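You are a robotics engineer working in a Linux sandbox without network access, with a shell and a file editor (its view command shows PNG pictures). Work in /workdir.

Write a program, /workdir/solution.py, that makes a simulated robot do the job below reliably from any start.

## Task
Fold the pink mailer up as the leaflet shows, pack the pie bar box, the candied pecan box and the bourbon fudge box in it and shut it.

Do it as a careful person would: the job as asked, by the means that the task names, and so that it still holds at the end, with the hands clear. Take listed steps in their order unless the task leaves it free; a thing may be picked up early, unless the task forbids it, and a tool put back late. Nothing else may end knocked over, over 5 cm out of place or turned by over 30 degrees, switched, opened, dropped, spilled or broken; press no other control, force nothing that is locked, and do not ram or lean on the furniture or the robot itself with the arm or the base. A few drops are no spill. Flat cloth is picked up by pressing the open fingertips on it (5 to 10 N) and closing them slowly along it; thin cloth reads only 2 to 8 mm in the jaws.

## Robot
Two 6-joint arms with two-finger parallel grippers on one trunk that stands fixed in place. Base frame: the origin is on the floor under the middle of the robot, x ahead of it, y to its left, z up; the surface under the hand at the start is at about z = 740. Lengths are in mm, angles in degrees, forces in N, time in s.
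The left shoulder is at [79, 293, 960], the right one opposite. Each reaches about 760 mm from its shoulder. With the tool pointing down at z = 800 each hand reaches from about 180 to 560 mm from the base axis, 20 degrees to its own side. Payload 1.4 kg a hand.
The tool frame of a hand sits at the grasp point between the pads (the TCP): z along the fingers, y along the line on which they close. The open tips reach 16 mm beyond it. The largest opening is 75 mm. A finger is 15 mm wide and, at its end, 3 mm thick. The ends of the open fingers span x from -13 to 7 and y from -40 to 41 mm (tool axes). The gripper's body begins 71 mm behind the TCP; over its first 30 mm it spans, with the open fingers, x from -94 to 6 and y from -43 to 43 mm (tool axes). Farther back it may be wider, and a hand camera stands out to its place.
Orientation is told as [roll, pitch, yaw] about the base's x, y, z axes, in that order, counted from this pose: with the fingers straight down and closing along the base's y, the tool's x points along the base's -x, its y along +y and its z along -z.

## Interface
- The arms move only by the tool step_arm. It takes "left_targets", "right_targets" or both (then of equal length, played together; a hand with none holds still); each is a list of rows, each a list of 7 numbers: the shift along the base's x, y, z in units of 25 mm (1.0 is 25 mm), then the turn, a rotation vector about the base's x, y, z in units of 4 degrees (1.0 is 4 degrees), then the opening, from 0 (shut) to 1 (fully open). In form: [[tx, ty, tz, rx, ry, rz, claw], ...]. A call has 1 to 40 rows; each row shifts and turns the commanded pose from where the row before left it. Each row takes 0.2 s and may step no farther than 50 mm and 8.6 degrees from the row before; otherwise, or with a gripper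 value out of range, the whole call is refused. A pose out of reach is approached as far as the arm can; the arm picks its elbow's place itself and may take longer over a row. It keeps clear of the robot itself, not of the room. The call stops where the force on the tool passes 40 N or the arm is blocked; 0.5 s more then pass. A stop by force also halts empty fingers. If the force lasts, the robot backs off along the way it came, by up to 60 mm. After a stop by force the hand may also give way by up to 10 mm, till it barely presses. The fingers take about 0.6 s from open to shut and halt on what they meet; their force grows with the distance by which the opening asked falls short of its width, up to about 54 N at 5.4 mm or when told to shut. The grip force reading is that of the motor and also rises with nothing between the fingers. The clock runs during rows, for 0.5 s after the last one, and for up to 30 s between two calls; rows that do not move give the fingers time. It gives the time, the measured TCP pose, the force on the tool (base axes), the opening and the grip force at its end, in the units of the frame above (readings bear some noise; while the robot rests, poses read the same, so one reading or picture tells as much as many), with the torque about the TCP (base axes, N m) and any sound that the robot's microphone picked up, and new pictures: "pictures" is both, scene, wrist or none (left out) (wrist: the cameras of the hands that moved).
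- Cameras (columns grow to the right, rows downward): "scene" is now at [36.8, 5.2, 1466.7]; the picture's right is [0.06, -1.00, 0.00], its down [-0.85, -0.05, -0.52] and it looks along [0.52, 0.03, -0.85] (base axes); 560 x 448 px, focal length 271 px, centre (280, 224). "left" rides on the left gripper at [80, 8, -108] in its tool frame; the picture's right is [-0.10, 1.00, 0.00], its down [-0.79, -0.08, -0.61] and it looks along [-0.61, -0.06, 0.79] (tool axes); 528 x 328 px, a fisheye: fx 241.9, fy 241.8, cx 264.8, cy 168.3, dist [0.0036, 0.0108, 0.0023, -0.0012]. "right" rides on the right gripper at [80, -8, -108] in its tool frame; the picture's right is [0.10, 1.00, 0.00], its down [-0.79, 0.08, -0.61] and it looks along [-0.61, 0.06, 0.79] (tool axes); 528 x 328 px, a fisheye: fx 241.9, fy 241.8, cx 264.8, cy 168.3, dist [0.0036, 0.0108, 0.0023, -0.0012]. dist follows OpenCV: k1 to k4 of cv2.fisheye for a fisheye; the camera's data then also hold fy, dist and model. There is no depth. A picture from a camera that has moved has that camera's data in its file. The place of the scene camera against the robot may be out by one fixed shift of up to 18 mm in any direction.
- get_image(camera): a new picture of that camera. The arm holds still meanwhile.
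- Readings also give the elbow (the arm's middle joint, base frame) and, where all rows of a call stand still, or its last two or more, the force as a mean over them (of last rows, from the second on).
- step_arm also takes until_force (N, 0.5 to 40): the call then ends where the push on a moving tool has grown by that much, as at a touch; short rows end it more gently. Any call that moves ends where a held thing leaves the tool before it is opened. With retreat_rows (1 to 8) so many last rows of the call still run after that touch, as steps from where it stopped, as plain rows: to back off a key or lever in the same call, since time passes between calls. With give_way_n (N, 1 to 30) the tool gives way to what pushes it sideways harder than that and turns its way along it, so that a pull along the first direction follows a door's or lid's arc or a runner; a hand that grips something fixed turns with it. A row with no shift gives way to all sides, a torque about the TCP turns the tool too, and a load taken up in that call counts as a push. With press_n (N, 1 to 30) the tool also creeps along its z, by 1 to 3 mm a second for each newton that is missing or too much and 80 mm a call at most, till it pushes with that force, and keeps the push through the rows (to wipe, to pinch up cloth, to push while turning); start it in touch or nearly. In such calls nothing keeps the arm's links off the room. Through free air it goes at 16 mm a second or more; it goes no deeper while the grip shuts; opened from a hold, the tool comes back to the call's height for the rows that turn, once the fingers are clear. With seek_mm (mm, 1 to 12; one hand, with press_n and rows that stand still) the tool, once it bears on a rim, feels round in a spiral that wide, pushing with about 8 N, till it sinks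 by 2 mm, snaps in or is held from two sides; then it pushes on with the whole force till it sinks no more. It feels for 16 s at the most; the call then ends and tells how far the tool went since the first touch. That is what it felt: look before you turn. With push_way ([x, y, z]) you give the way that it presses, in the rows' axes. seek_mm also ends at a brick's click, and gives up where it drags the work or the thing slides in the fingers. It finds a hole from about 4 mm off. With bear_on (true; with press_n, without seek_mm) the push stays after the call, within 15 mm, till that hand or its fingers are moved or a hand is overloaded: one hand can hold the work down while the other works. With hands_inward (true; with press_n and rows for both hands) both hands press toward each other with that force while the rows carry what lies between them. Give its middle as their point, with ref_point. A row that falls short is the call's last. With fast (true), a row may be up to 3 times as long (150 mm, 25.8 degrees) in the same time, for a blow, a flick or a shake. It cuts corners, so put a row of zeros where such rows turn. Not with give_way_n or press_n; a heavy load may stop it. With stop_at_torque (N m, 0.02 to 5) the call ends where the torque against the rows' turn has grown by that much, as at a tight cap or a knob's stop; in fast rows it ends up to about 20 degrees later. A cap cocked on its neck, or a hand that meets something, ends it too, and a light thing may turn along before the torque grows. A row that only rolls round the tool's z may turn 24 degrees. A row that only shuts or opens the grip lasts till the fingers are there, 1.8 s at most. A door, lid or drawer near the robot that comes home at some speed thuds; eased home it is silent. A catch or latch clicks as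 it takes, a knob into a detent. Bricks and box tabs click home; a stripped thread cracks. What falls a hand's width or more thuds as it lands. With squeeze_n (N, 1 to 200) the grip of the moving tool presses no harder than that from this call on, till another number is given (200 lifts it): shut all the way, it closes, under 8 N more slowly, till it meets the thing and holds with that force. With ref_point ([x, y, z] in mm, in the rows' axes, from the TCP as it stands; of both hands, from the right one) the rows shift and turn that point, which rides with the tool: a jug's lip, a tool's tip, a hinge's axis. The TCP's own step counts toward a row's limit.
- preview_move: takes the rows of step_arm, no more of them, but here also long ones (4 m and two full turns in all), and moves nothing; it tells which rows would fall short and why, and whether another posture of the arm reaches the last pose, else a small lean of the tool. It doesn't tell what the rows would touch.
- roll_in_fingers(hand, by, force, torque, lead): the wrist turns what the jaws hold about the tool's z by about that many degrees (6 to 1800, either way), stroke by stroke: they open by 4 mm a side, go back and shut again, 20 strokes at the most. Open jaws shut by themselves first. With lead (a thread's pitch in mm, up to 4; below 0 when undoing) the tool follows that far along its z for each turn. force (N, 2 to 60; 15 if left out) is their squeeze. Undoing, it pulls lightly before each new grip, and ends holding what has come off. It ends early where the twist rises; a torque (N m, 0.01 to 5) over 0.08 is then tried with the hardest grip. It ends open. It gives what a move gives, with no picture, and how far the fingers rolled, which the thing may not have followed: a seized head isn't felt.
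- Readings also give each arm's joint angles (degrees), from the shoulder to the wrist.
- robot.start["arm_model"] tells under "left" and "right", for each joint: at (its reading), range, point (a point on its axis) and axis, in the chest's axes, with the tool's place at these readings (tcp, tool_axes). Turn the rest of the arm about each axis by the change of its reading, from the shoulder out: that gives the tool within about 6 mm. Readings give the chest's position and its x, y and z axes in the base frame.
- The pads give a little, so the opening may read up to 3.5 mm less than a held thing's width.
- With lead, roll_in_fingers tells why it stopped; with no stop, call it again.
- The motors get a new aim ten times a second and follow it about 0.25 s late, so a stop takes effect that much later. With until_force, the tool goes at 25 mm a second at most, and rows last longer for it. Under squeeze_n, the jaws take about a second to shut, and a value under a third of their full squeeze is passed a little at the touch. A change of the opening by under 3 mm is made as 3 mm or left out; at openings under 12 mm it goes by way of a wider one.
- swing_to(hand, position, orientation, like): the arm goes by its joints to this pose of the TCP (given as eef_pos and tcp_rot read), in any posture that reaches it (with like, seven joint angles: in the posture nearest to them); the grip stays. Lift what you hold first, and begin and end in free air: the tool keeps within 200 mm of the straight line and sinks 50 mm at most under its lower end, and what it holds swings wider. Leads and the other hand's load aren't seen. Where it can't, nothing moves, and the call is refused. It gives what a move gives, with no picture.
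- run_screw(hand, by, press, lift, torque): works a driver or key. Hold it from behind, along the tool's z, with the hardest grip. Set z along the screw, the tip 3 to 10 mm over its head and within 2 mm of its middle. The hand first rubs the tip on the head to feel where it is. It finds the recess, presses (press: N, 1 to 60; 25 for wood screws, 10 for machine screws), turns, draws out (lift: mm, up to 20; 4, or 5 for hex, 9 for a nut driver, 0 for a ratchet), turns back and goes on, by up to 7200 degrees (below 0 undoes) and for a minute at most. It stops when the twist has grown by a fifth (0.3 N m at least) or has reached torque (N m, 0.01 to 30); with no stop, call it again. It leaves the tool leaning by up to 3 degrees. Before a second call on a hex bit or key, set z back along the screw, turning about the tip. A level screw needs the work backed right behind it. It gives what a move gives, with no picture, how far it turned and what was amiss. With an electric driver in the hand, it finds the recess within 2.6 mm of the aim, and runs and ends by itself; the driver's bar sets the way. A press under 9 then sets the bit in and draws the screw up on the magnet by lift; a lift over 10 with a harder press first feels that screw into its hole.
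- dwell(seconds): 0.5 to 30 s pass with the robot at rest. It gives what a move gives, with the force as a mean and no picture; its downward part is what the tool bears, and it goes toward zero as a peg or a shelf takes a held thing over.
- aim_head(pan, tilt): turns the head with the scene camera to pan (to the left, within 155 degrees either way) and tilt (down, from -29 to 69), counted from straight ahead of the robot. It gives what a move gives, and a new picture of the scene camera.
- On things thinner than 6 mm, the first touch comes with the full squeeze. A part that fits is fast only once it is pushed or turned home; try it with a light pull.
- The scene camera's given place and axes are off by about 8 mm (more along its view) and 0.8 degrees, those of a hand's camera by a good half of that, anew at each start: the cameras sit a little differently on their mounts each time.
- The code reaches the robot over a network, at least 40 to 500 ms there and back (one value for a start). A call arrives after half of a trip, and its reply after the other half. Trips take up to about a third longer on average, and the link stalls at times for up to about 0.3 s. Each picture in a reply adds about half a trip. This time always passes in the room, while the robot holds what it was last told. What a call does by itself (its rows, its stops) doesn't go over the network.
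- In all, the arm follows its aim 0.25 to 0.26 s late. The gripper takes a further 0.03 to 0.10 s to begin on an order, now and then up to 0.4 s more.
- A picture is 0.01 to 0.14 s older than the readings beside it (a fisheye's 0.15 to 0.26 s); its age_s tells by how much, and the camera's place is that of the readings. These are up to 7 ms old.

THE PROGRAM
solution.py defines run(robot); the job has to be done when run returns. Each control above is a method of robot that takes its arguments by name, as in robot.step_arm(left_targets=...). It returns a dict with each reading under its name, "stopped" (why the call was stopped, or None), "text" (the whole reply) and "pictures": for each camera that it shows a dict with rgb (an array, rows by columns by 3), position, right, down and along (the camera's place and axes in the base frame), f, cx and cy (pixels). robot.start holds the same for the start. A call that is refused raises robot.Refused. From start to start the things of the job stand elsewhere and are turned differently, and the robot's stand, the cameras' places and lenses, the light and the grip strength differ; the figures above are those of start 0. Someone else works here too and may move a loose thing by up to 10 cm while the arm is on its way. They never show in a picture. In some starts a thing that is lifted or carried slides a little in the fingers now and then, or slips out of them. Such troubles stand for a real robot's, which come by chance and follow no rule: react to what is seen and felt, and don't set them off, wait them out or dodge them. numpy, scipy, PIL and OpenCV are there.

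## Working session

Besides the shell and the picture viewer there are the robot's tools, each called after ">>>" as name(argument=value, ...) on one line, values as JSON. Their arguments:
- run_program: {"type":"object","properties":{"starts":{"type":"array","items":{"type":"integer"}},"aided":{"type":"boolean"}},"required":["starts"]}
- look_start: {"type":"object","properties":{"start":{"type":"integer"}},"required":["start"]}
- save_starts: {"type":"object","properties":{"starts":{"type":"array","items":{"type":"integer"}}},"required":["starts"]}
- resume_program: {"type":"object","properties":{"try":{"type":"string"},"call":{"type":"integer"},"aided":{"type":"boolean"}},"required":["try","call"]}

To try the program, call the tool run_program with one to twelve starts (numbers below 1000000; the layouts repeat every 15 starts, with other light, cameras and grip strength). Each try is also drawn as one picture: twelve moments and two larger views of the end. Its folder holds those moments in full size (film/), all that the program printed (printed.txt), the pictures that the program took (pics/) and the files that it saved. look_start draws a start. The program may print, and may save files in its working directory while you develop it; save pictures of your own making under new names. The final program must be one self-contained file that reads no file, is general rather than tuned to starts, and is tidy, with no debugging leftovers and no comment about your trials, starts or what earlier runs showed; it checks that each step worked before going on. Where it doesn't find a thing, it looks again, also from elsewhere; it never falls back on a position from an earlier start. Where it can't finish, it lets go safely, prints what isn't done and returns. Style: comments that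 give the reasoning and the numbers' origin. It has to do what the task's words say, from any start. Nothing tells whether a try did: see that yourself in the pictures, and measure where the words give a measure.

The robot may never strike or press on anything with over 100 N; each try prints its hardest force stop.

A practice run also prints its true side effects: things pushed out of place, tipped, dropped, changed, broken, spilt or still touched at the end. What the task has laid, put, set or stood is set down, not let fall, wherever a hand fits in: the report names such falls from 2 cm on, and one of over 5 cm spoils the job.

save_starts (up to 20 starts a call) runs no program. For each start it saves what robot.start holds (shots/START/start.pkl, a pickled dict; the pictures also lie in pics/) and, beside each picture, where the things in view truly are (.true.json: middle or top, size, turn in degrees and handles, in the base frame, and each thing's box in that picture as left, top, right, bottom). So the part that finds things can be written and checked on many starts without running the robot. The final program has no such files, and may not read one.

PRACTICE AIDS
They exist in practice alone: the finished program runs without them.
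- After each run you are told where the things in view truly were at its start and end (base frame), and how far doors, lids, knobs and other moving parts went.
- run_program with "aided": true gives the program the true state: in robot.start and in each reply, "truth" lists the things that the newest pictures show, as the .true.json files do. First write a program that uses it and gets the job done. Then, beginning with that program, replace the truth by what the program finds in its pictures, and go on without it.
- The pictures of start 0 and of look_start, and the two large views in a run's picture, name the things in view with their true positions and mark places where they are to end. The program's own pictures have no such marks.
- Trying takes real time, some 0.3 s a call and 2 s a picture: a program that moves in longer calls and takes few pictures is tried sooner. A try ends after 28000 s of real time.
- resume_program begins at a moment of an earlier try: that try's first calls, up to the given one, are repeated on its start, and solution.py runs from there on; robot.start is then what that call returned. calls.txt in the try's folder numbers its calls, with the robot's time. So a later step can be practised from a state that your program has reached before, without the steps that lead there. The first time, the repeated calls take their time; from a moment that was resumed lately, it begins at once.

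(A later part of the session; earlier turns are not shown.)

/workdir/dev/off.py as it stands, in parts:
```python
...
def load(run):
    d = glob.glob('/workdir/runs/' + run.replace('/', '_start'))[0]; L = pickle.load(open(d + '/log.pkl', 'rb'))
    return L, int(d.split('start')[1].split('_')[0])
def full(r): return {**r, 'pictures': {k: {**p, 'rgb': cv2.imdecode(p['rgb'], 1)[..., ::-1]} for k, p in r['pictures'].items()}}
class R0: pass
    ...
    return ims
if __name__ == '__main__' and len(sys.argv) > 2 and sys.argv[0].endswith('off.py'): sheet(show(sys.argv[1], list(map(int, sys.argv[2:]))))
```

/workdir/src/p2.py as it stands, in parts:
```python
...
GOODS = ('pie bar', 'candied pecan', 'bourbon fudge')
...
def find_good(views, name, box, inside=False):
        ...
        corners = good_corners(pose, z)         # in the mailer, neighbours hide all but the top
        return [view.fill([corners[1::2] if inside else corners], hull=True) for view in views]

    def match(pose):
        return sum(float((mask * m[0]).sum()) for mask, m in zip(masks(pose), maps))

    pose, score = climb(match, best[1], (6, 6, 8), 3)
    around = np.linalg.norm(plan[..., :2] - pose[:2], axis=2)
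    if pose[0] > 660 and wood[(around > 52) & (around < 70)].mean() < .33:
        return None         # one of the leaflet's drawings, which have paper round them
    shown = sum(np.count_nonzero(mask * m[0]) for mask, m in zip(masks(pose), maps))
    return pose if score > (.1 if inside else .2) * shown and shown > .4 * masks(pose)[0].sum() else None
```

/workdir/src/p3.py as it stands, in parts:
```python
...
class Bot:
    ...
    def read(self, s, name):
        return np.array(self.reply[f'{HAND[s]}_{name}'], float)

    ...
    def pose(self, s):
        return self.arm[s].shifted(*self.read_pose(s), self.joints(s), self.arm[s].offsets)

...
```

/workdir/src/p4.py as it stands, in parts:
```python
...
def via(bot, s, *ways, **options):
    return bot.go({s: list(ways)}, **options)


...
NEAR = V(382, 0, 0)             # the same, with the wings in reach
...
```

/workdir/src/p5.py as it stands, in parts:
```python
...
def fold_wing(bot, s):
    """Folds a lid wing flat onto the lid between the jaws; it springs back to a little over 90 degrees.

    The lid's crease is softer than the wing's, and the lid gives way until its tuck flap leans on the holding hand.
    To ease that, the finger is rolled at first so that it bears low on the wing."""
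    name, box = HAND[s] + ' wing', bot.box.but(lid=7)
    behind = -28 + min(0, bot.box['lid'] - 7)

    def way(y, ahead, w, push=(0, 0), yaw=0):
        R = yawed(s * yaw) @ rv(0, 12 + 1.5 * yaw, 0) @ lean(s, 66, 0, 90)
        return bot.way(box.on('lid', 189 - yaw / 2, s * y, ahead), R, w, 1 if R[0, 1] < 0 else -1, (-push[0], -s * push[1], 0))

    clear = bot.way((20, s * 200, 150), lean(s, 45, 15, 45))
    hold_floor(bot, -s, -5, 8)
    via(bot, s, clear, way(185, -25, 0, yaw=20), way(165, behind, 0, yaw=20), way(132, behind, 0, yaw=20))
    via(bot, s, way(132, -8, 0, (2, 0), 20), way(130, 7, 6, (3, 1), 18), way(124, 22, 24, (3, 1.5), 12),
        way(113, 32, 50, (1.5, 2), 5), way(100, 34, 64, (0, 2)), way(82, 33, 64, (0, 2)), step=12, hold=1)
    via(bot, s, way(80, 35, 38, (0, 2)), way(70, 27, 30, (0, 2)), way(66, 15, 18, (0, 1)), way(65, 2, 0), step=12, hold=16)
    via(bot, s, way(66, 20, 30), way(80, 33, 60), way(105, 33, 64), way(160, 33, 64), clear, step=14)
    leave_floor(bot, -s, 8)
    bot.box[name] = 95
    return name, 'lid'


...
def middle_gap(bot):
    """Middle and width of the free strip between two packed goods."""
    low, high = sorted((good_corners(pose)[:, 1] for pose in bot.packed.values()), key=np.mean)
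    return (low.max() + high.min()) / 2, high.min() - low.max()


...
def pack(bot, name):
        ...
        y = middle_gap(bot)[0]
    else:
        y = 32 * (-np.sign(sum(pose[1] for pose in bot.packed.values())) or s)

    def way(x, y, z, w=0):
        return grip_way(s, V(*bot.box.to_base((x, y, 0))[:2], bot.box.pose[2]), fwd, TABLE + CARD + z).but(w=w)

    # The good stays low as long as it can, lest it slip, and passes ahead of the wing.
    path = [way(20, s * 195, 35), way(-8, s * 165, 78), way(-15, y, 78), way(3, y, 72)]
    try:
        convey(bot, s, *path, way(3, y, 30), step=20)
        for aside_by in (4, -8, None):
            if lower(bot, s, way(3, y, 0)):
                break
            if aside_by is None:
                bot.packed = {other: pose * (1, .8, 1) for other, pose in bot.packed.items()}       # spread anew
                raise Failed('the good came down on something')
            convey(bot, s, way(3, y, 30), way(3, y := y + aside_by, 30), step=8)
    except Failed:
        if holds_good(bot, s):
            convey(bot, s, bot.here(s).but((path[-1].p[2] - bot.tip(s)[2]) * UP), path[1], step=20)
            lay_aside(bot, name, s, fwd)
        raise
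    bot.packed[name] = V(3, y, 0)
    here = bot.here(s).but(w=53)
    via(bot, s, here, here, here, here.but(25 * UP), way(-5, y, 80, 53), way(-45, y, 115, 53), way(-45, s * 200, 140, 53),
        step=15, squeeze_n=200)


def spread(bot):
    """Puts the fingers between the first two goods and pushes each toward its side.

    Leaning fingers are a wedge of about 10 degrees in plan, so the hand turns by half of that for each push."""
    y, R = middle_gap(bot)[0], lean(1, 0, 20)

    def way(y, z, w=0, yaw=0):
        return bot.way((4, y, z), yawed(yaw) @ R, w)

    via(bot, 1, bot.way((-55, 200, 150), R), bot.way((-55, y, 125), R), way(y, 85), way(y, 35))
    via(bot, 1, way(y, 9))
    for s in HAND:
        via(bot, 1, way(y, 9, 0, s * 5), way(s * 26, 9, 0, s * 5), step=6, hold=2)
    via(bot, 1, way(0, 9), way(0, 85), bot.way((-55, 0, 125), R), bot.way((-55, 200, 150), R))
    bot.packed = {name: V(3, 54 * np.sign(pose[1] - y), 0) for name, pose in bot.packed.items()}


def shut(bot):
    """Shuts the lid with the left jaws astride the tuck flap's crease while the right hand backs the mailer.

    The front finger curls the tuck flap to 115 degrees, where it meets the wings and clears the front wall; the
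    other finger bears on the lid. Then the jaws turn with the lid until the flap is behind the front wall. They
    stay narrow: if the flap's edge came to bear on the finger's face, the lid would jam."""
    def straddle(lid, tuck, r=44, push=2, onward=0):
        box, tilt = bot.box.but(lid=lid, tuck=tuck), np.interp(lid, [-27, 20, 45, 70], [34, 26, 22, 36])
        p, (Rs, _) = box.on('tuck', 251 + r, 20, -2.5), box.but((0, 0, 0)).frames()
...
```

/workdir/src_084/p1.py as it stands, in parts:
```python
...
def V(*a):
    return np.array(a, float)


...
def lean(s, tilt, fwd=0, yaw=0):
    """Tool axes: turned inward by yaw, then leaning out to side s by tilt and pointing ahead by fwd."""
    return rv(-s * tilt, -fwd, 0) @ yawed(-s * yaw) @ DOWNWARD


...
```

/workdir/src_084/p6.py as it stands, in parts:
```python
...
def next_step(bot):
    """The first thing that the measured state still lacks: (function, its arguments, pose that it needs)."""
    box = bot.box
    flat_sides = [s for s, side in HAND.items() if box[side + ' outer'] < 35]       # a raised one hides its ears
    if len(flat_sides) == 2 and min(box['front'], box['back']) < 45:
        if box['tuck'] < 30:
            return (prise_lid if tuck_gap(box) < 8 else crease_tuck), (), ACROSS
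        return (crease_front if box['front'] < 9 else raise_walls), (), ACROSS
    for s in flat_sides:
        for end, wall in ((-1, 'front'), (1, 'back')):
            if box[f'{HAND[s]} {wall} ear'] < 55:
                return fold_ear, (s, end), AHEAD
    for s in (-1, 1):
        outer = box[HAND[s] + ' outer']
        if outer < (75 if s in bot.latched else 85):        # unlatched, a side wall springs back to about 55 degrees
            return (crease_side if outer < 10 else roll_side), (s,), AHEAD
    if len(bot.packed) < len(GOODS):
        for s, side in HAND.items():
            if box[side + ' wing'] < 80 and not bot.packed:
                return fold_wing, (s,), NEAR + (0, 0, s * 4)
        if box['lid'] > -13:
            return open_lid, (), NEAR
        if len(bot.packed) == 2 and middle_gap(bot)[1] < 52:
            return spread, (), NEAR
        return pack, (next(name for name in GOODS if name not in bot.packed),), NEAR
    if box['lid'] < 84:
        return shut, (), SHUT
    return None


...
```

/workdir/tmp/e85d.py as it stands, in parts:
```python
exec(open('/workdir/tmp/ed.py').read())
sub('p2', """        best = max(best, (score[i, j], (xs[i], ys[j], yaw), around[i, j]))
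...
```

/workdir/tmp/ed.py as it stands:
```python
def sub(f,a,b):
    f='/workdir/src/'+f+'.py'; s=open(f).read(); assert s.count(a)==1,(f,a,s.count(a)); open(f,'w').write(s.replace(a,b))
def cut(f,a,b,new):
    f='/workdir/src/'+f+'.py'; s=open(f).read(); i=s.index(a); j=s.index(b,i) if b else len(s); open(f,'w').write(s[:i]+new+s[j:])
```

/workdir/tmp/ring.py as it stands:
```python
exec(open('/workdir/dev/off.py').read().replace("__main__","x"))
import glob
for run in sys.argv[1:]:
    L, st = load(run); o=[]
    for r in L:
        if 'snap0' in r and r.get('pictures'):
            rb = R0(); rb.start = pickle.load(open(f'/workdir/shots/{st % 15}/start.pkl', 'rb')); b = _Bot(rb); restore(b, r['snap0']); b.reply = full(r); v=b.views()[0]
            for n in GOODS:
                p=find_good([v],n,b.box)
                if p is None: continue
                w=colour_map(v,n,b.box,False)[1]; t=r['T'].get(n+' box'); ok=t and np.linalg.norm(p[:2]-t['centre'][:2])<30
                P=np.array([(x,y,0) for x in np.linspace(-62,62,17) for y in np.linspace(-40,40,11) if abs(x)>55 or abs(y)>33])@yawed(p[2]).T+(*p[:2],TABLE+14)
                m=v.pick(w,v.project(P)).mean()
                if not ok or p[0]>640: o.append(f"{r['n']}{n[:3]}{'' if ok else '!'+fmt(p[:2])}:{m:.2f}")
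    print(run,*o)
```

```bash
cd /workdir && grep -E "packed| spread:| lower:|pack:" runs/086_start11/trace.txt | sed 's/l\[-1[0-9][0-9],5[^ ]* //;s/stopped.*//' | cut -c1-130 | head -32; python3 - <<'P'
exec(open('/workdir/dev/off.py').read().replace("__main__","x"))
L,st=load('086/11')
for r in L:
    if r.get('pictures') and r['n']<312: print(r['n'],r['tag'],list(r['pictures']))
P
```

```text
284   packed pie T[-1,35,13,0]t0[3,32,0] can T[4,-28,13,-1]t0[3,-32,0] bou T[74,-429,10,4]t0
285 spread:1519 l[3,1,36]F[-0,-1,1]w0
286 spread:1520 l[4,2,10]F[-1,-1,2]w0
287 spread:1522 l[4,26,7]F[3,-3,-1]w0
288 spread:1522 l[4,-24,10]F[-2,3,2]w0
289 spread:1523 l[-55,202,150]F[3,-1,0]w0
290   packed pie T[-3,58,13,2]t0[3,54,0] can T[4,-45,13,-1]t0[3,-54,0] bou T[74,-429,10,4]t0
297 pack:1491 r[-11,-2,42]F[-0,-0,1]w46
298 lower:962 r[-10,-2,36]F[-1,-3,1]w46 
  ! 298 lower:962 
299 pack:1498 r[-9,5,41]F[-2,-3,-0]w46
300 lower:962 r[-9,4,36]F[-1,-3,-0]w46 
  ! 300 lower:962 
301 pack:1498 r[-10,-4,39]F[2,2,-2]w46
302 lower:962 r[-9,-2,37]F[-1,0,2]w46 
  ! 302 lower:962 
303 pack:1501 r[-20,-166,88]F[2,2,-1]w46
305 lower:962 r[56,-436,10]F[-1,1,4]w46 
  ! 305 lower:962 
310   packed pie T[-3,58,13,2]t0[3,43,0] can T[5,-45,13,-1]t0[3,-43,0] bou T[73,-432,10,6]t0
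311 spread:1519 l[3,1,37]F[-0,-1,2]w0
312 spread:1520 l[2,1,10]F[-0,-0,2]w0
313 spread:1522 l[2,28,7]F[3,-3,-1]w0
314 spread:1522 l[3,-26,10]F[-3,3,2]w0
315 spread:1523 l[-54,200,150]F[3,-1,-1]w0
316   packed pie T[-2,59,13,2]t0[3,54,0] can T[4,-47,13,-1]t0[3,-54,0] bou T[73,-432,10,6]t0
323 pack:1491 r[-11,-2,44]F[-1,-3,1]w46
324 lower:962 r[-10,-2,37]F[-3,-1,1]w46 
  ! 324 lower:962 
325 pack:1498 r[-9,5,42]F[-2,-4,0]w46
326 lower:962 r[-9,3,29]F[-0,0,3]w46 
  ! 326 lower:962 
284 survey:831 ['scene', 'right', 'left']
290 survey:831 ['scene', 'right', 'left']
292 locate_goods:869 ['scene']
293 pick:935 ['right']
310 survey:831 ['scene', 'right', 'left']
```

```bash
cd /workdir && cat > tmp/e87.py <<'P'
exec(open('/workdir/tmp/ed.py').read())
cut('p5', "def spread(bot):", "def shut(", '''def spread(bot, last):
    """Opens the jaws between the first two goods and so pushes them toward the sides.

    The hand that will bring the last good does it, so that its error is the same both times. Leaning fingers
    are a wedge in plan and turn the goods, so it stands as upright as the lid allows."""
    s = 1 if bot.goods.get(last, V(0, 0))[1] > 0 else -1
    y, R = middle_gap(bot)[0], lean(s, 0, 13)

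    def way(y, z, w=0):
        return bot.way((-6, y, z), R, w)

    above = [bot.way((-60, s * 200, 150), R), bot.way((-60, y, 125), R), bot.way((-25, y, 90), R)]
    via(bot, s, *above, way(y, 35))
    via(bot, s, way(y, 9), way(y / 2, 9, 16), way(0, 9, 32), way(0, 9, 47), step=8, hold=2)
    via(bot, s, way(0, 9, 38), way(0, 35, 38), *above[::-1])
    bot.packed = {name: V(0, 53 * np.sign(pose[1] - y), 0) for name, pose in bot.packed.items()}


''')
sub('p5', "(4, -8, None)", "(6, -12, None)")
sub('p5', "path = [way(20, s * 195, 35), way(-8, s * 165, 78), way(-15, y, 78), way(3, y, 72)]", "path = [way(20, s * 195, 35), way(-8, s * 165, 78), way(-15, y, 78), way(0, y, 72)]")
s=open('/workdir/src/p5.py').read(); s=s.replace("way(3, y","way(0, y").replace("V(3, y, 0)","V(0, y, 0)"); open('/workdir/src/p5.py','w').write(s)
sub('p5', "way(65, 2, 0), step=12, hold=16)", "way(65, 2, 0), step=12, hold=9)")
sub('p6', '''        if len(bot.packed) == 2 and middle_gap(bot)[1] < 52:
            return spread, (), NEAR
        return pack, (next(name for name in GOODS if name not in bot.packed),), NEAR
''', '''        name = next(name for name in GOODS if name not in bot.packed)
        return (spread if len(bot.packed) == 2 and middle_gap(bot)[1] < 52 else pack), (name,), NEAR
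''')
sub('p2', "(around < 70)].mean() < .33", "(around < 70)].mean() < .45")
P
python3 tmp/e87.py && ./mk "" && export OMP_NUM_THREADS=1 && (python3 dev/dry2.py 4 q | tail -4 & python3 tmp/ring.py 084/3 082/13; wait); ./mk "CHEAT=False; FILM=('shut',)"
```

```text
084/3 326pie!738,171:0.26
082/13 17can:0.84
   park bou 528,-297,168 27 -> 420,-440,0
   park pie 386,239,52 27 -> 480,420,0
  ! crease_tuck:1228 ARMS 27@12 /13
time 794 calls 300
```

>>> run_program(starts=[26,27,18,15,32,35,44,39,34,28], aided=true)

```text
start 26: the program ran to its end; ended at 1046 s after 349 calls; force stops 0; side effects: none; picture: runs/087_start26/film.png
truly, at the start (base frame, mm): pink mailer middle [459.0, 104.0, 741.0], turned -45.0 degrees; pie bar box middle [402.0, 491.0, 750.0], turned 166.0 degrees; pink mailer inside top [462.0, 106.0, 743.0], turned -45.0 degrees; candied pecan box middle [571.0, 464.0, 750.0], turned 81.0 degrees; bourbon fudge box middle [499.0, -405.0, 750.0], turned 1.0 degrees; pink mailer front wall middle [392.0, 36.0, 741.0], turned to 0.0 degrees (shut 90.0, open 0.0); pink mailer left front ear middle [302.0, 128.0, 741.0], turned to -0.0 degrees (shut 90.0, open 0.0); pink mailer left inner wall middle [315.0, 248.0, 741.0], turned to 0.0 degrees (shut 90.0, open 0.0); pink mailer left wall top middle [339.0, 224.0, 741.0], turned to 0.0 degrees (shut 90.0, open 0.0); pink mailer left outer wall middle [364.0, 199.0, 741.0], turned to 0.0 degrees (shut 90.0, open 0.0); pink mailer right front ear middle [483.0, -54.0, 741.0], turned to -0.0 degrees (shut 90.0, open 0.0); pink mailer left back ear middle [435.0, 261.0, 741.0], turned to 0.0 degrees (shut 90.0, open 0.0); pink mailer right outer wall middle [554.0, 8.0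, 741.0], turned to 0.0 degrees (shut 90.0, open 0.0); pink mailer right wall top middle [579.0, -17.0, 741.0], turned to 0.0 degrees (shut 90.0, open 0.0); pink mailer back wall middle [527.0, 171.0, 741.0], turned to -0.0 degrees (shut 90.0, open 0.0); pink mailer right inner wall middle [603.0, -41.0, 741.0], turned to 0.0 degrees (shut 90.0, open 0.0)
truly, at the end (base frame, mm): pink mailer front wall middle [388.0, 105.0, 773.0], turned to 89.4 degrees (shut 90.0, open 0.0); pink mailer tuck flap middle [388.0, 102.0, 772.0], turned to 88.4 degrees (shut 90.0, open 0.0); pink mailer lid middle [398.0, 41.0, 802.0], turned to 91.1 degrees (shut 90.0, open 0.0); pink mailer left wall top middle [497.0, 58.0, 805.0], turned to 85.8 degrees (shut 90.0, open 0.0); pink mailer back wall middle [408.0, -21.0, 773.0], turned to 91.0 degrees (shut 90.0, open 0.0); pink mailer right wall top middle [299.0, 26.0, 805.0], turned to 84.8 degrees (shut 90.0, open 0.0); pink mailer left inner wall middle [493.0, 57.0, 774.0], turned to 93.5 degrees (shut 90.0, open 0.0); pink mailer left outer wall middle [500.0, 58.0, 773.0], turned to 89.6 degrees (shut 90.0, open 0.0); pink mailer right lid wing middle [309.0, 28.0, 779.0], turned to 94.6 degrees (shut 90.0, open 0.0); pink mailer right inner wall middle [303.0, 27.0, 774.0], turned to 94.5 degrees (shut 90.0, open 0.0); pink mailer right outer wall middle [296.0, 26.0, 773.0], turned to 89.6 degrees (shut 90.0, open 0.0)
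truly, parts that move: pink mailer front wall turns from 90 (shut) to 0 (open) degrees: 0 at the start, -0.1 to 157.3 on the way, 89.4 at the end; pink mailer left front ear turns from 90 (shut) to 0 (open) degrees: -0 at the start, -62.9 to 166.9 on the way, 89.6 at the end; pink mailer left inner wall turns from 90 (shut) to 0 (open) degrees: 0 at the start, -0.1 to 110.1 on the way, 93.5 at the end; pink mailer left wall top turns from 90 (shut) to 0 (open) degrees: 0 at the start, 0 to 99.6 on the way, 85.8 at the end; pink mailer left outer wall turns from 90 (shut) to 0 (open) degrees: 0 at the start, 0 to 90.4 on the way, 89.6 at the end; pink mailer right front ear turns from 90 (shut) to 0 (open) degrees: -0 at the start, -62.9 to 164.7 on the way, 89.6 at the end; pink mailer left back ear turns from 90 (shut) to 0 (open) degrees: 0 at the start, -53.4 to 157.2 on the way, 89.6 at the end; pink mailer right outer wall turns from 90 (shut) to 0 (open) degrees: 0 at the start, -0.1 to 90.4 on the way, 89.6 at the end
  ! 23 lower:962 stopped in row 5 (right hand): the force on the tool changed by as much as was asked; the commanded 
  ! 287 lower:962 stopped in row 8 (left hand): the force on the tool changed by as much as was asked; the commanded p
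  ! 297 lower:962 stopped in row 8 (left hand): the force on the tool changed by as much as was asked; the commanded p
  ! 311 lower:962 stopped in row 8 (right hand): the force on the tool changed by as much as was asked; the commanded

start 27: the program ran to its end; ended at 1047 s after 353 calls; force stops 0; side effects: none; picture: runs/087_start27/film.png
truly, at the start (base frame, mm): pink mailer middle [363.0, -15.0, 741.0], turned -134.0 degrees; pie bar box middle [307.0, 307.0, 750.0], turned -144.0 degrees; pink mailer inside top [366.0, -18.0, 743.0], turned -134.0 degrees; candied pecan box middle [537.0, 256.0, 750.0], turned 6.0 degrees; bourbon fudge box middle [426.0, -349.0, 750.0], turned 167.0 degrees; pink mailer right outer wall middle [270.0, -113.0, 741.0], turned to 0.0 degrees (shut 90.0, open 0.0); pink mailer right back ear middle [343.0, -173.0, 741.0], turned to 0.0 degrees (shut 90.0, open 0.0); pink mailer right wall top middle [246.0, -138.0, 741.0], turned to 0.0 degrees (shut 90.0, open 0.0); pink mailer back wall middle [433.0, -81.0, 741.0], turned to -0.0 degrees (shut 90.0, open 0.0); pink mailer right inner wall middle [222.0, -163.0, 741.0], turned to 0.0 degrees (shut 90.0, open 0.0); pink mailer right front ear middle [206.0, -43.0, 741.0], turned to -0.0 degrees (shut 90.0, open 0.0); pink mailer front wall middle [294.0, 51.0, 741.0], turned to 0.0 degrees (shut 90.0, open 0.0); pink mailer right lid wing middle [422.0, -230.0, 741.0], turned to 0.0 degrees (shut 90.0, open 0.0); pink mailer left front ear middle [384.0, 143.0, 741.0], turned to -0.0 degrees (shut 90.0, open 0.0); pink mailer lid middle [500.0, -146.0, 741.0], turned to 0.0 degrees (shut 90.0, open 0.0); pink mailer left outer wall middle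 [456.0, 83.0, 741.0], turned to 0.0 degrees (shut 90.0, open 0.0)
truly, at the end (base frame, mm): pink mailer front wall middle [386.0, 105.0, 773.0], turned to 89.2 degrees (shut 90.0, open 0.0); pink mailer tuck flap middle [387.0, 102.0, 775.0], turned to 90.2 degrees (shut 90.0, open 0.0); pink mailer lid middle [390.0, 40.0, 804.0], turned to 89.4 degrees (shut 90.0, open 0.0); pink mailer left wall top middle [490.0, 47.0, 805.0], turned to 83.1 degrees (shut 90.0, open 0.0); pink mailer right wall top middle [290.0, 35.0, 805.0], turned to 82.1 degrees (shut 90.0, open 0.0); pink mailer right lid wing middle [301.0, 36.0, 780.0], turned to 95.3 degrees (shut 90.0, open 0.0); pink mailer left inner wall middle [487.0, 47.0, 774.0], turned to 96.2 degrees (shut 90.0, open 0.0); pink mailer back wall middle [394.0, -23.0, 773.0], turned to 91.2 degrees (shut 90.0, open 0.0); pink mailer right inner wall middle [294.0, 35.0, 774.0], turned to 97.2 degrees (shut 90.0, open 0.0); pink mailer left outer wall middle [494.0, 47.0, 773.0], turned to 89.6 degrees (shut 90.0, open 0.0); pink mailer right outer wall middle [287.0, 34.0, 773.0], turned to 89.6 degrees (shut 90.0, open 0.0)
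truly, parts that move: pink mailer right outer wall turns from 90 (shut) to 0 (open) degrees: 0 at the start, -0.1 to 90.5 on the way, 89.6 at the end; pink mailer right back ear turns from 90 (shut) to 0 (open) degrees: 0 at the start, -39.9 to 156.9 on the way, 90 at the end; pink mailer right wall top turns from 90 (shut) to 0 (open) degrees: 0 at the start, 0 to 99.2 on the way, 82.1 at the end; pink mailer back wall turns from 90 (shut) to 0 (open) degrees: -0 at the start, -0.8 to 151.6 on the way, 91.2 at the end; pink mailer right inner wall turns from 90 (shut) to 0 (open) degrees: 0 at the start, 0 to 110.7 on the way, 97.2 at the end; pink mailer right front ear turns from 90 (shut) to 0 (open) degrees: -0 at the start, -67.3 to 166.4 on the way, 89.6 at the end; pink mailer front wall turns from 90 (shut) to 0 (open) degrees: 0 at the start, 0 to 158.7 on the way, 89.2 at the end; pink mailer right lid wing turns from 90 (shut) to 0 (open) degrees: 0 at the start, 0 to 172 on the way, 95.3 at the end
  FAILED 31 park['pie bar'] FAILED the good is not in the hand, or it met something
  ! 42 lower:962 stopped in row 5 (left hand): the force on the tool changed by as much as was asked; the commanded p
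  ! 51 lower:962 stopped in row 5 (left hand): the force on the tool changed by as much as was asked; the commanded p
  ! 300 lower:962 stopped in row 8 (left hand): the force on the tool changed by as much as was asked; the commanded p
  ! 310 lower:962 stopped in row 8 (left hand): the force on the tool changed by as much as was asked; the commanded p
  ! 324 lower:962 stopped in row 8 (right hand): the force on the tool changed by as much as was asked; the commanded

start 18: the program ran to its end; ended at 995 s after 334 calls; force stops 0; side effects: none; picture: runs/087_start18/film.png
truly, at the start (base frame, mm): pink mailer middle [358.0, 141.0, 741.0], turned -97.0 degrees; pie bar box middle [598.0, 341.0, 750.0], turned -14.0 degrees; pink mailer inside top [362.0, 141.0, 743.0], turned -97.0 degrees; candied pecan box middle [505.0, 542.0, 750.0], turned -119.0 degrees; bourbon fudge box middle [289.0, -182.0, 750.0], turned 113.0 degrees; pink mailer right front ear middle [249.0, 25.0, 741.0], turned to -0.0 degrees (shut 90.0, open 0.0); pink mailer right outer wall middle [342.0, 7.0, 741.0], turned to 0.0 degrees (shut 90.0, open 0.0); pink mailer right wall top middle [338.0, -27.0, 741.0], turned to 0.0 degrees (shut 90.0, open 0.0); pink mailer right inner wall middle [334.0, -61.0, 741.0], turned to 0.0 degrees (shut 90.0, open 0.0); pink mailer front wall middle [263.0, 152.0, 741.0], turned to 0.0 degrees (shut 90.0, open 0.0); pink mailer left front ear middle [279.0, 280.0, 741.0], turned to -0.0 degrees (shut 90.0, open 0.0); pink mailer right back ear middle [437.0, 3.0, 741.0], turned to 0.0 degrees (shut 90.0, open 0.0); pink mailer left outer wall middle [374.0, 275.0, 741.0], turned to 0.0 degrees (shut 90.0, open 0.0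); pink mailer left wall top middle [378.0, 310.0, 741.0], turned to 0.0 degrees (shut 90.0, open 0.0); pink mailer left inner wall middle [382.0, 344.0, 741.0], turned to 0.0 degrees (shut 90.0, open 0.0); pink mailer back wall middle [453.0, 130.0, 741.0], turned to -0.0 degrees (shut 90.0, open 0.0)
truly, at the end (base frame, mm): pink mailer front wall middle [392.0, 105.0, 773.0], turned to 89.2 degrees (shut 90.0, open 0.0); pink mailer tuck flap middle [392.0, 102.0, 772.0], turned to 88.7 degrees (shut 90.0, open 0.0); pink mailer lid middle [397.0, 40.0, 802.0], turned to 90.9 degrees (shut 90.0, open 0.0); pink mailer left wall top middle [497.0, 49.0, 805.0], turned to 83.4 degrees (shut 90.0, open 0.0); pink mailer right wall top middle [297.0, 32.0, 805.0], turned to 82.2 degrees (shut 90.0, open 0.0); pink mailer right lid wing middle [307.0, 33.0, 779.0], turned to 95.0 degrees (shut 90.0, open 0.0); pink mailer left inner wall middle [493.0, 49.0, 774.0], turned to 95.9 degrees (shut 90.0, open 0.0); pink mailer left outer wall middle [500.0, 49.0, 773.0], turned to 89.6 degrees (shut 90.0, open 0.0); pink mailer right inner wall middle [301.0, 33.0, 774.0], turned to 97.1 degrees (shut 90.0, open 0.0); pink mailer right outer wall middle [294.0, 32.0, 773.0], turned to 89.6 degrees (shut 90.0, open 0.0); pink mailer back wall middle [402.0, -23.0, 773.0], turned to 91.2 degrees (shut 90.0, open 0.0); leaflet middle [805.0, 240.0, 873.0], turned -100.0 degrees
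truly, parts that move: pink mailer right front ear turns from 90 (shut) to 0 (open) degrees: -0 at the start, -67.4 to 165.8 on the way, 89.6 at the end; pink mailer right outer wall turns from 90 (shut) to 0 (open) degrees: 0 at the start, 0 to 90.6 on the way, 89.6 at the end; pink mailer right wall top turns from 90 (shut) to 0 (open) degrees: 0 at the start, 0 to 98.2 on the way, 82.2 at the end; pink mailer right inner wall turns from 90 (shut) to 0 (open) degrees: 0 at the start, 0 to 112.8 on the way, 97.1 at the end; pink mailer front wall turns from 90 (shut) to 0 (open) degrees: 0 at the start, 0 to 158.8 on the way, 89.2 at the end; pink mailer left front ear turns from 90 (shut) to 0 (open) degrees: -0 at the start, -67.4 to 165.6 on the way, 89.6 at the end; pink mailer right back ear turns from 90 (shut) to 0 (open) degrees: 0 at the start, -52.3 to 154.5 on the way, 89.6 at the end; pink mailer left outer wall turns from 90 (shut) to 0 (open) degrees: 0 at the start, 0 to 90.4 on the way, 89.6 at the end
  ! 23 lower:962 stopped in row 5 (left hand): the force on the tool changed by as much as was asked; the commanded p
  ! 273 lower:962 stopped in row 8 (left hand): the force on the tool changed by as much as was asked; the commanded p
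  ! 283 lower:962 stopped in row 8 (left hand): the force on the tool changed by as much as was asked; the commanded p
  ! 297 lower:962 stopped in row 8 (right hand): the force on the tool changed by as much as was asked; the commanded

start 15: the program ran to its end; ended at 949 s after 319 calls; force stops 0; side effects: none; picture: runs/087_start15/film.png
truly, at the start (base frame, mm): pink mailer middle [470.0, 28.0, 741.0], turned 126.0 degrees; pie bar box middle [589.0, 273.0, 750.0], turned -43.0 degrees; pink mailer inside top [467.0, 26.0, 743.0], turned 126.0 degrees; candied pecan box middle [342.0, 393.0, 750.0], turned -176.0 degrees; bourbon fudge box middle [421.0, -357.0, 750.0], turned -54.0 degrees; pink mailer lid middle [317.0, -83.0, 741.0], turned to 0.0 degrees (shut 90.0, open 0.0); pink mailer right inner wall middle [351.0, 194.0, 741.0], turned to 0.0 degrees (shut 90.0, open 0.0); pink mailer right wall top middle [371.0, 166.0, 741.0], turned to 0.0 degrees (shut 90.0, open 0.0); pink mailer tuck flap middle [244.0, -135.0, 741.0], turned to -0.0 degrees (shut 90.0, open 0.0); pink mailer back wall middle [393.0, -28.0, 741.0], turned to -0.0 degrees (shut 90.0, open 0.0); pink mailer left lid wing middle [383.0, -177.0, 741.0], turned to 0.0 degrees (shut 90.0, open 0.0); pink mailer right front ear middle [472.0, 188.0, 741.0], turned to -0.0 degrees (shut 90.0, open 0.0); pink mailer right outer wall middle [391.0, 138.0, 741.0], turned to 0.0 degrees (shut 90.0, open 0.0); pink mailer right lid wing middle [248.0, 10.0, 741.0], turned to 0.0 degrees (shut 90.0, open 0.0); pink mailer left back ear middle [469.0, -131.0, 741.0], turned to 0.0 degrees (shut 90.0, open 0.0); pink mailer right back ear middle [319.0,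 77.0, 741.0], turned to 0.0 degrees (shut 90.0, open 0.0)
truly, at the end (base frame, mm): pink mailer front wall middle [403.0, 96.0, 773.0], turned to 89.2 degrees (shut 90.0, open 0.0); pink mailer lid middle [407.0, 31.0, 802.0], turned to 90.9 degrees (shut 90.0, open 0.0); pink mailer left wall top middle [507.0, 38.0, 805.0], turned to 82.1 degrees (shut 90.0, open 0.0); pink mailer right wall top middle [307.0, 26.0, 805.0], turned to 82.7 degrees (shut 90.0, open 0.0); pink mailer left inner wall middle [503.0, 37.0, 774.0], turned to 97.2 degrees (shut 90.0, open 0.0); pink mailer back wall middle [411.0, -32.0, 773.0], turned to 91.2 degrees (shut 90.0, open 0.0); pink mailer right inner wall middle [311.0, 26.0, 774.0], turned to 96.6 degrees (shut 90.0, open 0.0); pink mailer left outer wall middle [510.0, 38.0, 773.0], turned to 89.6 degrees (shut 90.0, open 0.0); pink mailer right outer wall middle [304.0, 25.0, 773.0], turned to 89.6 degrees (shut 90.0, open 0.0); leaflet middle [799.0, 112.0, 873.0], turned -77.0 degrees
truly, parts that move: pink mailer lid turns from 90 (shut) to 0 (open) degrees: 0 at the start, -47.9 to 90.9 on the way, 90.9 at the end; pink mailer right inner wall turns from 90 (shut) to 0 (open) degrees: 0 at the start, 0 to 110.5 on the way, 96.6 at the end; pink mailer right wall top turns from 90 (shut) to 0 (open) degrees: 0 at the start, 0 to 99.5 on the way, 82.7 at the end; pink mailer tuck flap turns from 90 (shut) to 0 (open) degrees: -0 at the start, -0 to 119.1 on the way, 88.7 at the end; pink mailer back wall turns from 90 (shut) to 0 (open) degrees: -0 at the start, -0.7 to 155.7 on the way, 91.2 at the end; pink mailer left lid wing turns from 90 (shut) to 0 (open) degrees: 0 at the start, -0.1 to 172 on the way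, 95.1 at the end; pink mailer right front ear turns from 90 (shut) to 0 (open) degrees: -0 at the start, -59.1 to 159.2 on the way, 89.6 at the end; pink mailer right outer wall turns from 90 (shut) to 0 (open) degrees: 0 at the start, -0.1 to 90.4 on the way, 89.6 at the end
  ! 23 lower:962 stopped in row 5 (right hand): the force on the tool changed by as much as was asked; the commanded 
  ! 265 lower:962 stopped in row 8 (left hand): the force on the tool changed by as much as was asked; the commanded p
  ! 275 lower:962 stopped in row 8 (left hand): the force on the tool changed by as much as was asked; the commanded p
  ! 289 lower:962 stopped in row 8 (right hand): the force on the tool changed by as much as was asked; the commanded

start 32: the program ran to its end; ended at 986 s after 320 calls; force stops 0; side effects: none; picture: runs/087_start32/film.png
truly, at the start (base frame, mm): pink mailer middle [334.0, -128.0, 741.0], turned -79.0 degrees; pie bar box middle [298.0, 241.0, 750.0], turned -110.0 degrees; pink mailer inside top [338.0, -127.0, 743.0], turned -79.0 degrees; candied pecan box middle [446.0, 277.0, 750.0], turned 151.0 degrees; bourbon fudge box middle [596.0, -369.0, 750.0], turned 130.0 degrees; pink mailer left inner wall middle [297.0, 73.0, 741.0], turned to 0.0 degrees (shut 90.0, open 0.0); pink mailer left wall top middle [303.0, 39.0, 741.0], turned to 0.0 degrees (shut 90.0, open 0.0); pink mailer left outer wall middle [310.0, 5.0, 741.0], turned to 0.0 degrees (shut 90.0, open 0.0); pink mailer left back ear middle [403.0, 16.0, 741.0], turned to 0.0 degrees (shut 90.0, open 0.0); pink mailer left front ear middle [218.0, -18.0, 741.0], turned to -0.0 degrees (shut 90.0, open 0.0); pink mailer front wall middle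 [241.0, -145.0, 741.0], turned to 0.0 degrees (shut 90.0, open 0.0); pink mailer right front ear middle [265.0, -271.0, 741.0], turned to -0.0 degrees (shut 90.0, open 0.0); pink mailer right outer wall middle [359.0, -260.0, 741.0], turned to 0.0 degrees (shut 90.0, open 0.0); pink mailer left lid wing middle [501.0, 21.0, 741.0], turned to 0.0 degrees (shut 90.0, open 0.0); pink mailer right wall top middle [365.0, -295.0, 741.0], turned to 0.0 degrees (shut 90.0, open 0.0); pink mailer back wall middle [428.0, -110.0, 741.0], turned to -0.0 degrees (shut 90.0, open 0.0)
truly, at the end (base frame, mm): pink mailer middle [385.0, -1.0, 741.0], turned -95.0 degrees; pie bar box middle [367.0, 499.0, 750.0], turned -89.0 degrees; pink mailer inside top [389.0, -1.0, 743.0], turned -95.0 degrees; candied pecan box middle [416.0, 420.0, 750.0], turned 91.0 degrees; bourbon fudge box middle [415.0, -436.0, 750.0], turned 90.0 degrees; pink mailer right lid wing middle [449.0, -97.0, 872.0], turned to 94.7 degrees (shut 90.0, open 0.0); pink mailer left lid wing middle [465.0, 82.0, 872.0], turned to 95.1 degrees (shut 90.0, open 0.0); pink mailer right wall top middle [377.0, -101.0, 805.0], turned to 79.7 degrees (shut 90.0, open 0.0); pink mailer left wall top middle [394.0, 99.0, 805.0], turned to 84.1 degrees (shut 90.0, open 0.0); pink mailer right outer wall middle [376.0, -104.0, 773.0], turned to 89.6 degrees (shut 90.0, open 0.0); pink mailer left outer wall middle [395.0, 102.0, 773.0], turned to 89.6 degrees (shut 90.0, open 0.0); pink mailer right inner wall middle [377.0, -97.0, 775.0], turned to 99.5 degrees (shut 90.0, open 0.0); pink mailer left inner wall middle [394.0, 95.0, 774.0], turned to 95.2 degrees (shut 90.0, open 0.0); pink mailer tuck flap middle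 [497.0, -11.0, 943.0], turned to 44.0 degrees (shut 90.0, open 0.0); pink mailer lid middle [478.0, -9.0, 861.0], turned to -25.3 degrees (shut 90.0, open 0.0); pink mailer back wall middle [450.0, -7.0, 773.0], turned to 89.0 degrees (shut 90.0, open 0.0)
truly, parts that move: pink mailer left inner wall turns from 90 (shut) to 0 (open) degrees: 0 at the start, 0 to 107.9 on the way, 95.2 at the end; pink mailer left wall top turns from 90 (shut) to 0 (open) degrees: 0 at the start, 0 to 99.7 on the way, 84.1 at the end; pink mailer left outer wall turns from 90 (shut) to 0 (open) degrees: 0 at the start, -0.1 to 90.4 on the way, 89.6 at the end; pink mailer left back ear turns from 90 (shut) to 0 (open) degrees: 0 at the start, -29.9 to 151.1 on the way, 89.8 at the end; pink mailer left front ear turns from 90 (shut) to 0 (open) degrees: -0 at the start, -62.9 to 166.7 on the way, 89.6 at the end; pink mailer front wall turns from 90 (shut) to 0 (open) degrees: 0 at the start, 0 to 157.2 on the way, 89.8 at the end; pink mailer right front ear turns from 90 (shut) to 0 (open) degrees: -0 at the start, -62.9 to 167.1 on the way, 89.6 at the end; pink mailer right outer wall turns from 90 (shut) to 0 (open) degrees: 0 at the start, 0 to 90.5 on the way, 89.6 at the end
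  ! 32 lower:962 stopped in row 5 (left hand): the force on the tool changed by as much as was asked; the commanded p
  FAILED 293 pack['pie bar'] FAILED the pie bar box is not where it was
  FAILED 300 pack['pie bar'] FAILED the pie bar box is not where it was
  FAILED 308 pack['pie bar'] FAILED the pie bar box is not where it was
  FAILED 315 pack['pie bar'] FAILED the pie bar box is not where it was
Not finished: ('pack', 'pie bar') did not work

start 35: the program ran to its end; ended at 1006 s after 327 calls; force stops 0; side effects: none; picture: runs/087_start35/film.png
truly, at the start (base frame, mm): pink mailer middle [470.0, 65.0, 741.0], turned -56.0 degrees; pie bar box middle [444.0, 399.0, 750.0], turned -75.0 degrees; pink mailer inside top [474.0, 67.0, 743.0], turned -56.0 degrees; candied pecan box middle [618.0, 373.0, 750.0], turned 65.0 degrees; bourbon fudge box middle [423.0, -327.0, 750.0], turned -136.0 degrees; pink mailer left inner wall middle [356.0, 234.0, 741.0], turned to 0.0 degrees (shut 90.0, open 0.0); pink mailer left wall top middle [375.0, 205.0, 741.0], turned to 0.0 degrees (shut 90.0, open 0.0); pink mailer left outer wall middle [395.0, 176.0, 741.0], turned to 0.0 degrees (shut 90.0, open 0.0); pink mailer left front ear middle [320.0, 118.0, 741.0], turned to -0.0 degrees (shut 90.0, open 0.0); pink mailer front wall middle [391.0, 11.0, 741.0], turned to 0.0 degrees (shut 90.0, open 0.0); pink mailer left back ear middle [476.0, 224.0, 741.0], turned to 0.0 degrees (shut 90.0, open 0.0); pink mailer right front ear middle [464.0, -95.0, 741.0], turned to -0.0 degrees (shut 90.0, open 0.0); pink mailer left lid wing middle [564.0, 267.0, 741.0], turned to 0.0 degrees (shut 90.0, open 0.0); pink mailer back wall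 middle [550.0, 118.0, 741.0], turned to -0.0 degrees (shut 90.0, open 0.0); pink mailer right outer wall middle [546.0, -47.0, 741.0], turned to 0.0 degrees (shut 90.0, open 0.0); pink mailer right wall top middle [566.0, -76.0, 741.0], turned to 0.0 degrees (shut 90.0, open 0.0)
truly, at the end (base frame, mm): pink mailer front wall middle [397.0, 98.0, 773.0], turned to 89.2 degrees (shut 90.0, open 0.0); pink mailer tuck flap middle [397.0, 95.0, 772.0], turned to 88.7 degrees (shut 90.0, open 0.0); pink mailer lid middle [401.0, 34.0, 802.0], turned to 90.9 degrees (shut 90.0, open 0.0); pink mailer left wall top middle [501.0, 40.0, 805.0], turned to 83.6 degrees (shut 90.0, open 0.0); pink mailer right wall top middle [301.0, 27.0, 805.0], turned to 83.3 degrees (shut 90.0, open 0.0); pink mailer back wall middle [405.0, -29.0, 773.0], turned to 91.2 degrees (shut 90.0, open 0.0); pink mailer right lid wing middle [312.0, 28.0, 779.0], turned to 95.5 degrees (shut 90.0, open 0.0); pink mailer left inner wall middle [498.0, 40.0, 774.0], turned to 95.7 degrees (shut 90.0, open 0.0); pink mailer right inner wall middle [305.0, 28.0, 774.0], turned to 96.0 degrees (shut 90.0, open 0.0); pink mailer left outer wall middle [505.0, 40.0, 773.0], turned to 89.6 degrees (shut 90.0, open 0.0); pink mailer right outer wall middle [298.0, 27.0, 773.0], turned to 89.6 degrees (shut 90.0, open 0.0)
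truly, parts that move: pink mailer left inner wall turns from 90 (shut) to 0 (open) degrees: 0 at the start, 0 to 110.1 on the way, 95.7 at the end; pink mailer left wall top turns from 90 (shut) to 0 (open) degrees: 0 at the start, -0.1 to 99.6 on the way, 83.6 at the end; pink mailer left outer wall turns from 90 (shut) to 0 (open) degrees: 0 at the start, 0 to 90.4 on the way, 89.6 at the end; pink mailer left front ear turns from 90 (shut) to 0 (open) degrees: -0 at the start, -68.5 to 165 on the way, 89.6 at the end; pink mailer front wall turns from 90 (shut) to 0 (open) degrees: 0 at the start, 0 to 159.2 on the way, 89.2 at the end; pink mailer left back ear turns from 90 (shut) to 0 (open) degrees: 0 at the start, -47.2 to 158.7 on the way, 89.7 at the end; pink mailer right front ear turns from 90 (shut) to 0 (open) degrees: -0 at the start, -68.5 to 166.8 on the way, 89.6 at the end; pink mailer left lid wing turns from 90 (shut) to 0 (open) degrees: 0 at the start, 0 to 172 on the way, 95.1 at the end
  ! 23 lower:962 stopped in row 5 (right hand): the force on the tool changed by as much as was asked; the commanded 
  ! 272 lower:962 stopped in row 8 (left hand): the force on the tool changed by as much as was asked; the commanded p
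  ! 297 lower:962 stopped in row 8 (right hand): the force on the tool changed by as much as was asked; the commanded

start 44: the program ran to its end; ended at 1172 s after 343 calls; force stops 0; side effects: none; picture: runs/087_start44/film.png
truly, at the start (base frame, mm): pink mailer middle [513.0, -52.0, 741.0], turned 9.0 degrees; pie bar box middle [312.0, 320.0, 750.0], turned 22.0 degrees; pink mailer inside top [513.0, -48.0, 743.0], turned 9.0 degrees; candied pecan box middle [497.0, 393.0, 750.0], turned -5.0 degrees; bourbon fudge box middle [377.0, -222.0, 750.0], turned 52.0 degrees; pink mailer left inner wall middle [312.0, -83.0, 741.0], turned to 0.0 degrees (shut 90.0, open 0.0); pink mailer left wall top middle [346.0, -78.0, 741.0], turned to 0.0 degrees (shut 90.0, open 0.0); pink mailer left outer wall middle [380.0, -72.0, 741.0], turned to 0.0 degrees (shut 90.0, open 0.0); pink mailer left lid wing middle [370.0, 119.0, 741.0], turned to 0.0 degrees (shut 90.0, open 0.0); pink mailer left back ear middle [372.0, 22.0, 741.0], turned to 0.0 degrees (shut 90.0, open 0.0); pink mailer tuck flap middle [471.0, 225.0, 741.0], turned to -0.0 degrees (shut 90.0, open 0.0); pink mailer left front ear middle [401.0, -164.0, 741.0], turned to -0.0 degrees (shut 90.0, open 0.0); pink mailer lid middle [485.0, 136.0, 741.0], turned to 0.0 degrees (shut 90.0, open 0.0); pink mailer back wall middle [499.0, 43.0, 741.0], turned to -0.0 degrees (shut 90.0, open 0.0); pink mailer front wall middle [528.0, -146.0, 741.0], turned to 0.0 degrees (shut 90.0, open 0.0); pink mailer right lid wing middle [599.0, 155.0, 741.0], turned to 0.0 degrees (shut 90.0, open 0.0)
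truly, at the end (base frame, mm): pink mailer front wall middle [404.0, 96.0, 773.0], turned to 89.2 degrees (shut 90.0, open 0.0); pink mailer tuck flap middle [404.0, 93.0, 772.0], turned to 89.0 degrees (shut 90.0, open 0.0); pink mailer lid middle [407.0, 31.0, 803.0], turned to 90.6 degrees (shut 90.0, open 0.0); pink mailer left wall top middle [507.0, 36.0, 805.0], turned to 81.8 degrees (shut 90.0, open 0.0); pink mailer right wall top middle [307.0, 27.0, 805.0], turned to 82.4 degrees (shut 90.0, open 0.0); pink mailer back wall middle [410.0, -32.0, 773.0], turned to 91.2 degrees (shut 90.0, open 0.0); pink mailer left inner wall middle [504.0, 36.0, 774.0], turned to 97.5 degrees (shut 90.0, open 0.0); pink mailer right inner wall middle [311.0, 27.0, 774.0], turned to 96.9 degrees (shut 90.0, open 0.0); pink mailer left outer wall middle [511.0, 36.0, 773.0], turned to 89.6 degrees (shut 90.0, open 0.0); pink mailer right outer wall middle [304.0, 27.0, 773.0], turned to 89.6 degrees (shut 90.0, open 0.0)
truly, parts that move: pink mailer left inner wall turns from 90 (shut) to 0 (open) degrees: 0 at the start, 0 to 111.1 on the way, 97.5 at the end; pink mailer left wall top turns from 90 (shut) to 0 (open) degrees: 0 at the start, -0.2 to 99.6 on the way, 81.8 at the end; pink mailer left outer wall turns from 90 (shut) to 0 (open) degrees: 0 at the start, 0 to 90.4 on the way, 89.6 at the end; pink mailer left lid wing turns from 90 (shut) to 0 (open) degrees: 0 at the start, -0.4 to 172 on the way, 95.7 at the end; pink mailer left back ear turns from 90 (shut) to 0 (open) degrees: 0 at the start, -68.1 to 157.8 on the way, 89.8 at the end; pink mailer tuck flap turns from 90 (shut) to 0 (open) degrees: -0 at the start, -0 to 121.2 on the way, 89 at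 the end; pink mailer left front ear turns from 90 (shut) to 0 (open) degrees: -0 at the start, -51 to 161.5 on the way, 89.6 at the end; pink mailer lid turns from 90 (shut) to 0 (open) degrees: 0 at the start, -50.3 to 90.6 on the way, 90.6 at the end
  ! 23 lower:962 stopped in row 5 (left hand): the force on the tool changed by as much as was asked; the commanded p
  ! 289 lower:962 stopped in row 8 (left hand): the force on the tool changed by as much as was asked; the commanded p
  ! 314 lower:962 stopped in row 8 (right hand): the force on the tool changed by as much as was asked; the commanded

start 39: the program ran to its end; ended at 1103 s after 350 calls; force stops 0; side effects: none; picture: runs/087_start39/film.png
truly, at the start (base frame, mm): pink mailer middle [412.0, -146.0, 741.0], turned -37.0 degrees; pie bar box middle [375.0, 321.0, 750.0], turned 17.0 degrees; pink mailer inside top [414.0, -143.0, 743.0], turned -37.0 degrees; candied pecan box middle [476.0, 442.0, 750.0], turned -13.0 degrees; bourbon fudge box middle [410.0, -345.0, 750.0], turned 44.0 degrees; pink mailer left outer wall middle [304.0, -65.0, 741.0], turned to 0.0 degrees (shut 90.0, open 0.0); pink mailer left wall top middle [276.0, -44.0, 741.0], turned to 0.0 degrees (shut 90.0, open 0.0); pink mailer left front ear middle [252.0, -144.0, 741.0], turned to -0.0 degrees (shut 90.0, open 0.0); pink mailer left inner wall middle [249.0, -23.0, 741.0], turned to 0.0 degrees (shut 90.0, open 0.0); pink mailer left back ear middle [366.0, 6.0, 741.0], turned to 0.0 degrees (shut 90.0, open 0.0); pink mailer front wall middle [355.0, -222.0, 741.0], turned to 0.0 degrees (shut 90.0, open 0.0); pink mailer back wall middle [469.0, -70.0, 741.0], turned to -0.0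 degrees (shut 90.0, open 0.0); pink mailer left lid wing middle [434.0, 76.0, 741.0], turned to 0.0 degrees (shut 90.0, open 0.0); pink mailer lid middle [526.0, 5.0, 741.0], turned to 0.0 degrees (shut 90.0, open 0.0); pink mailer right outer wall middle [520.0, -227.0, 741.0], turned to 0.0 degrees (shut 90.0, open 0.0); pink mailer right front ear middle [458.0, -299.0, 741.0], turned to -0.0 degrees (shut 90.0, open 0.0)
truly, at the end (base frame, mm): pink mailer front wall middle [390.0, 105.0, 773.0], turned to 89.1 degrees (shut 90.0, open 0.0); pink mailer tuck flap middle [390.0, 102.0, 774.0], turned to 89.5 degrees (shut 90.0, open 0.0); pink mailer lid middle [396.0, 41.0, 803.0], turned to 90.1 degrees (shut 90.0, open 0.0); pink mailer left wall top middle [496.0, 50.0, 805.0], turned to 84.2 degrees (shut 90.0, open 0.0); pink mailer right wall top middle [296.0, 32.0, 805.0], turned to 82.4 degrees (shut 90.0, open 0.0); pink mailer left inner wall middle [492.0, 50.0, 774.0], turned to 95.1 degrees (shut 90.0, open 0.0); pink mailer back wall middle [402.0, -22.0, 773.0], turned to 91.2 degrees (shut 90.0, open 0.0); pink mailer left outer wall middle [499.0, 51.0, 773.0], turned to 89.6 degrees (shut 90.0, open 0.0); pink mailer right inner wall middle [300.0, 32.0, 774.0], turned to 96.9 degrees (shut 90.0, open 0.0); pink mailer right outer wall middle [293.0, 31.0, 773.0], turned to 89.6 degrees (shut 90.0, open 0.0)
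truly, parts that move: pink mailer left outer wall turns from 90 (shut) to 0 (open) degrees: 0 at the start, -0.1 to 90.4 on the way, 89.6 at the end; pink mailer left wall top turns from 90 (shut) to 0 (open) degrees: 0 at the start, -0.1 to 99.6 on the way, 84.2 at the end; pink mailer left front ear turns from 90 (shut) to 0 (open) degrees: -0 at the start, -66.2 to 165.5 on the way, 89.6 at the end; pink mailer left inner wall turns from 90 (shut) to 0 (open) degrees: 0 at the start, 0 to 109.8 on the way, 95.1 at the end; pink mailer left back ear turns from 90 (shut) to 0 (open) degrees: 0 at the start, -41.2 to 152.9 on the way, 89.6 at the end; pink mailer front wall turns from 90 (shut) to 0 (open) degrees: 0 at the start, 0 to 158.4 on the way, 89.1 at the end; pink mailer back wall turns from 90 (shut) to 0 (open) degrees: -0 at the start, -0.7 to 152 on the way, 91.2 at the end; pink mailer left lid wing turns from 90 (shut) to 0 (open) degrees: 0 at the start, 0 to 172 on the way, 94.8 at the end
  ! 23 lower:962 stopped in row 5 (right hand): the force on the tool changed by as much as was asked; the commanded 
  ! 32 lower:962 stopped in row 5 (left hand): the force on the tool changed by as much as was asked; the commanded p
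  ! 287 lower:962 stopped in row 8 (left hand): the force on the tool changed by as much as was asked; the commanded p
  FAILED 296 pack['candied pecan'] FAILED the good is not in the hand, or it met something
  ! 308 lower:962 stopped in row 8 (left hand): the force on the tool changed by as much as was asked; the commanded p
  ! 322 lower:962 stopped in row 8 (right hand): the force on the tool changed by as much as was asked; the commanded

start 34: the program ran to its end; ended at 1005 s after 339 calls; force stops 0; side effects: none; picture: runs/087_start34/film.png
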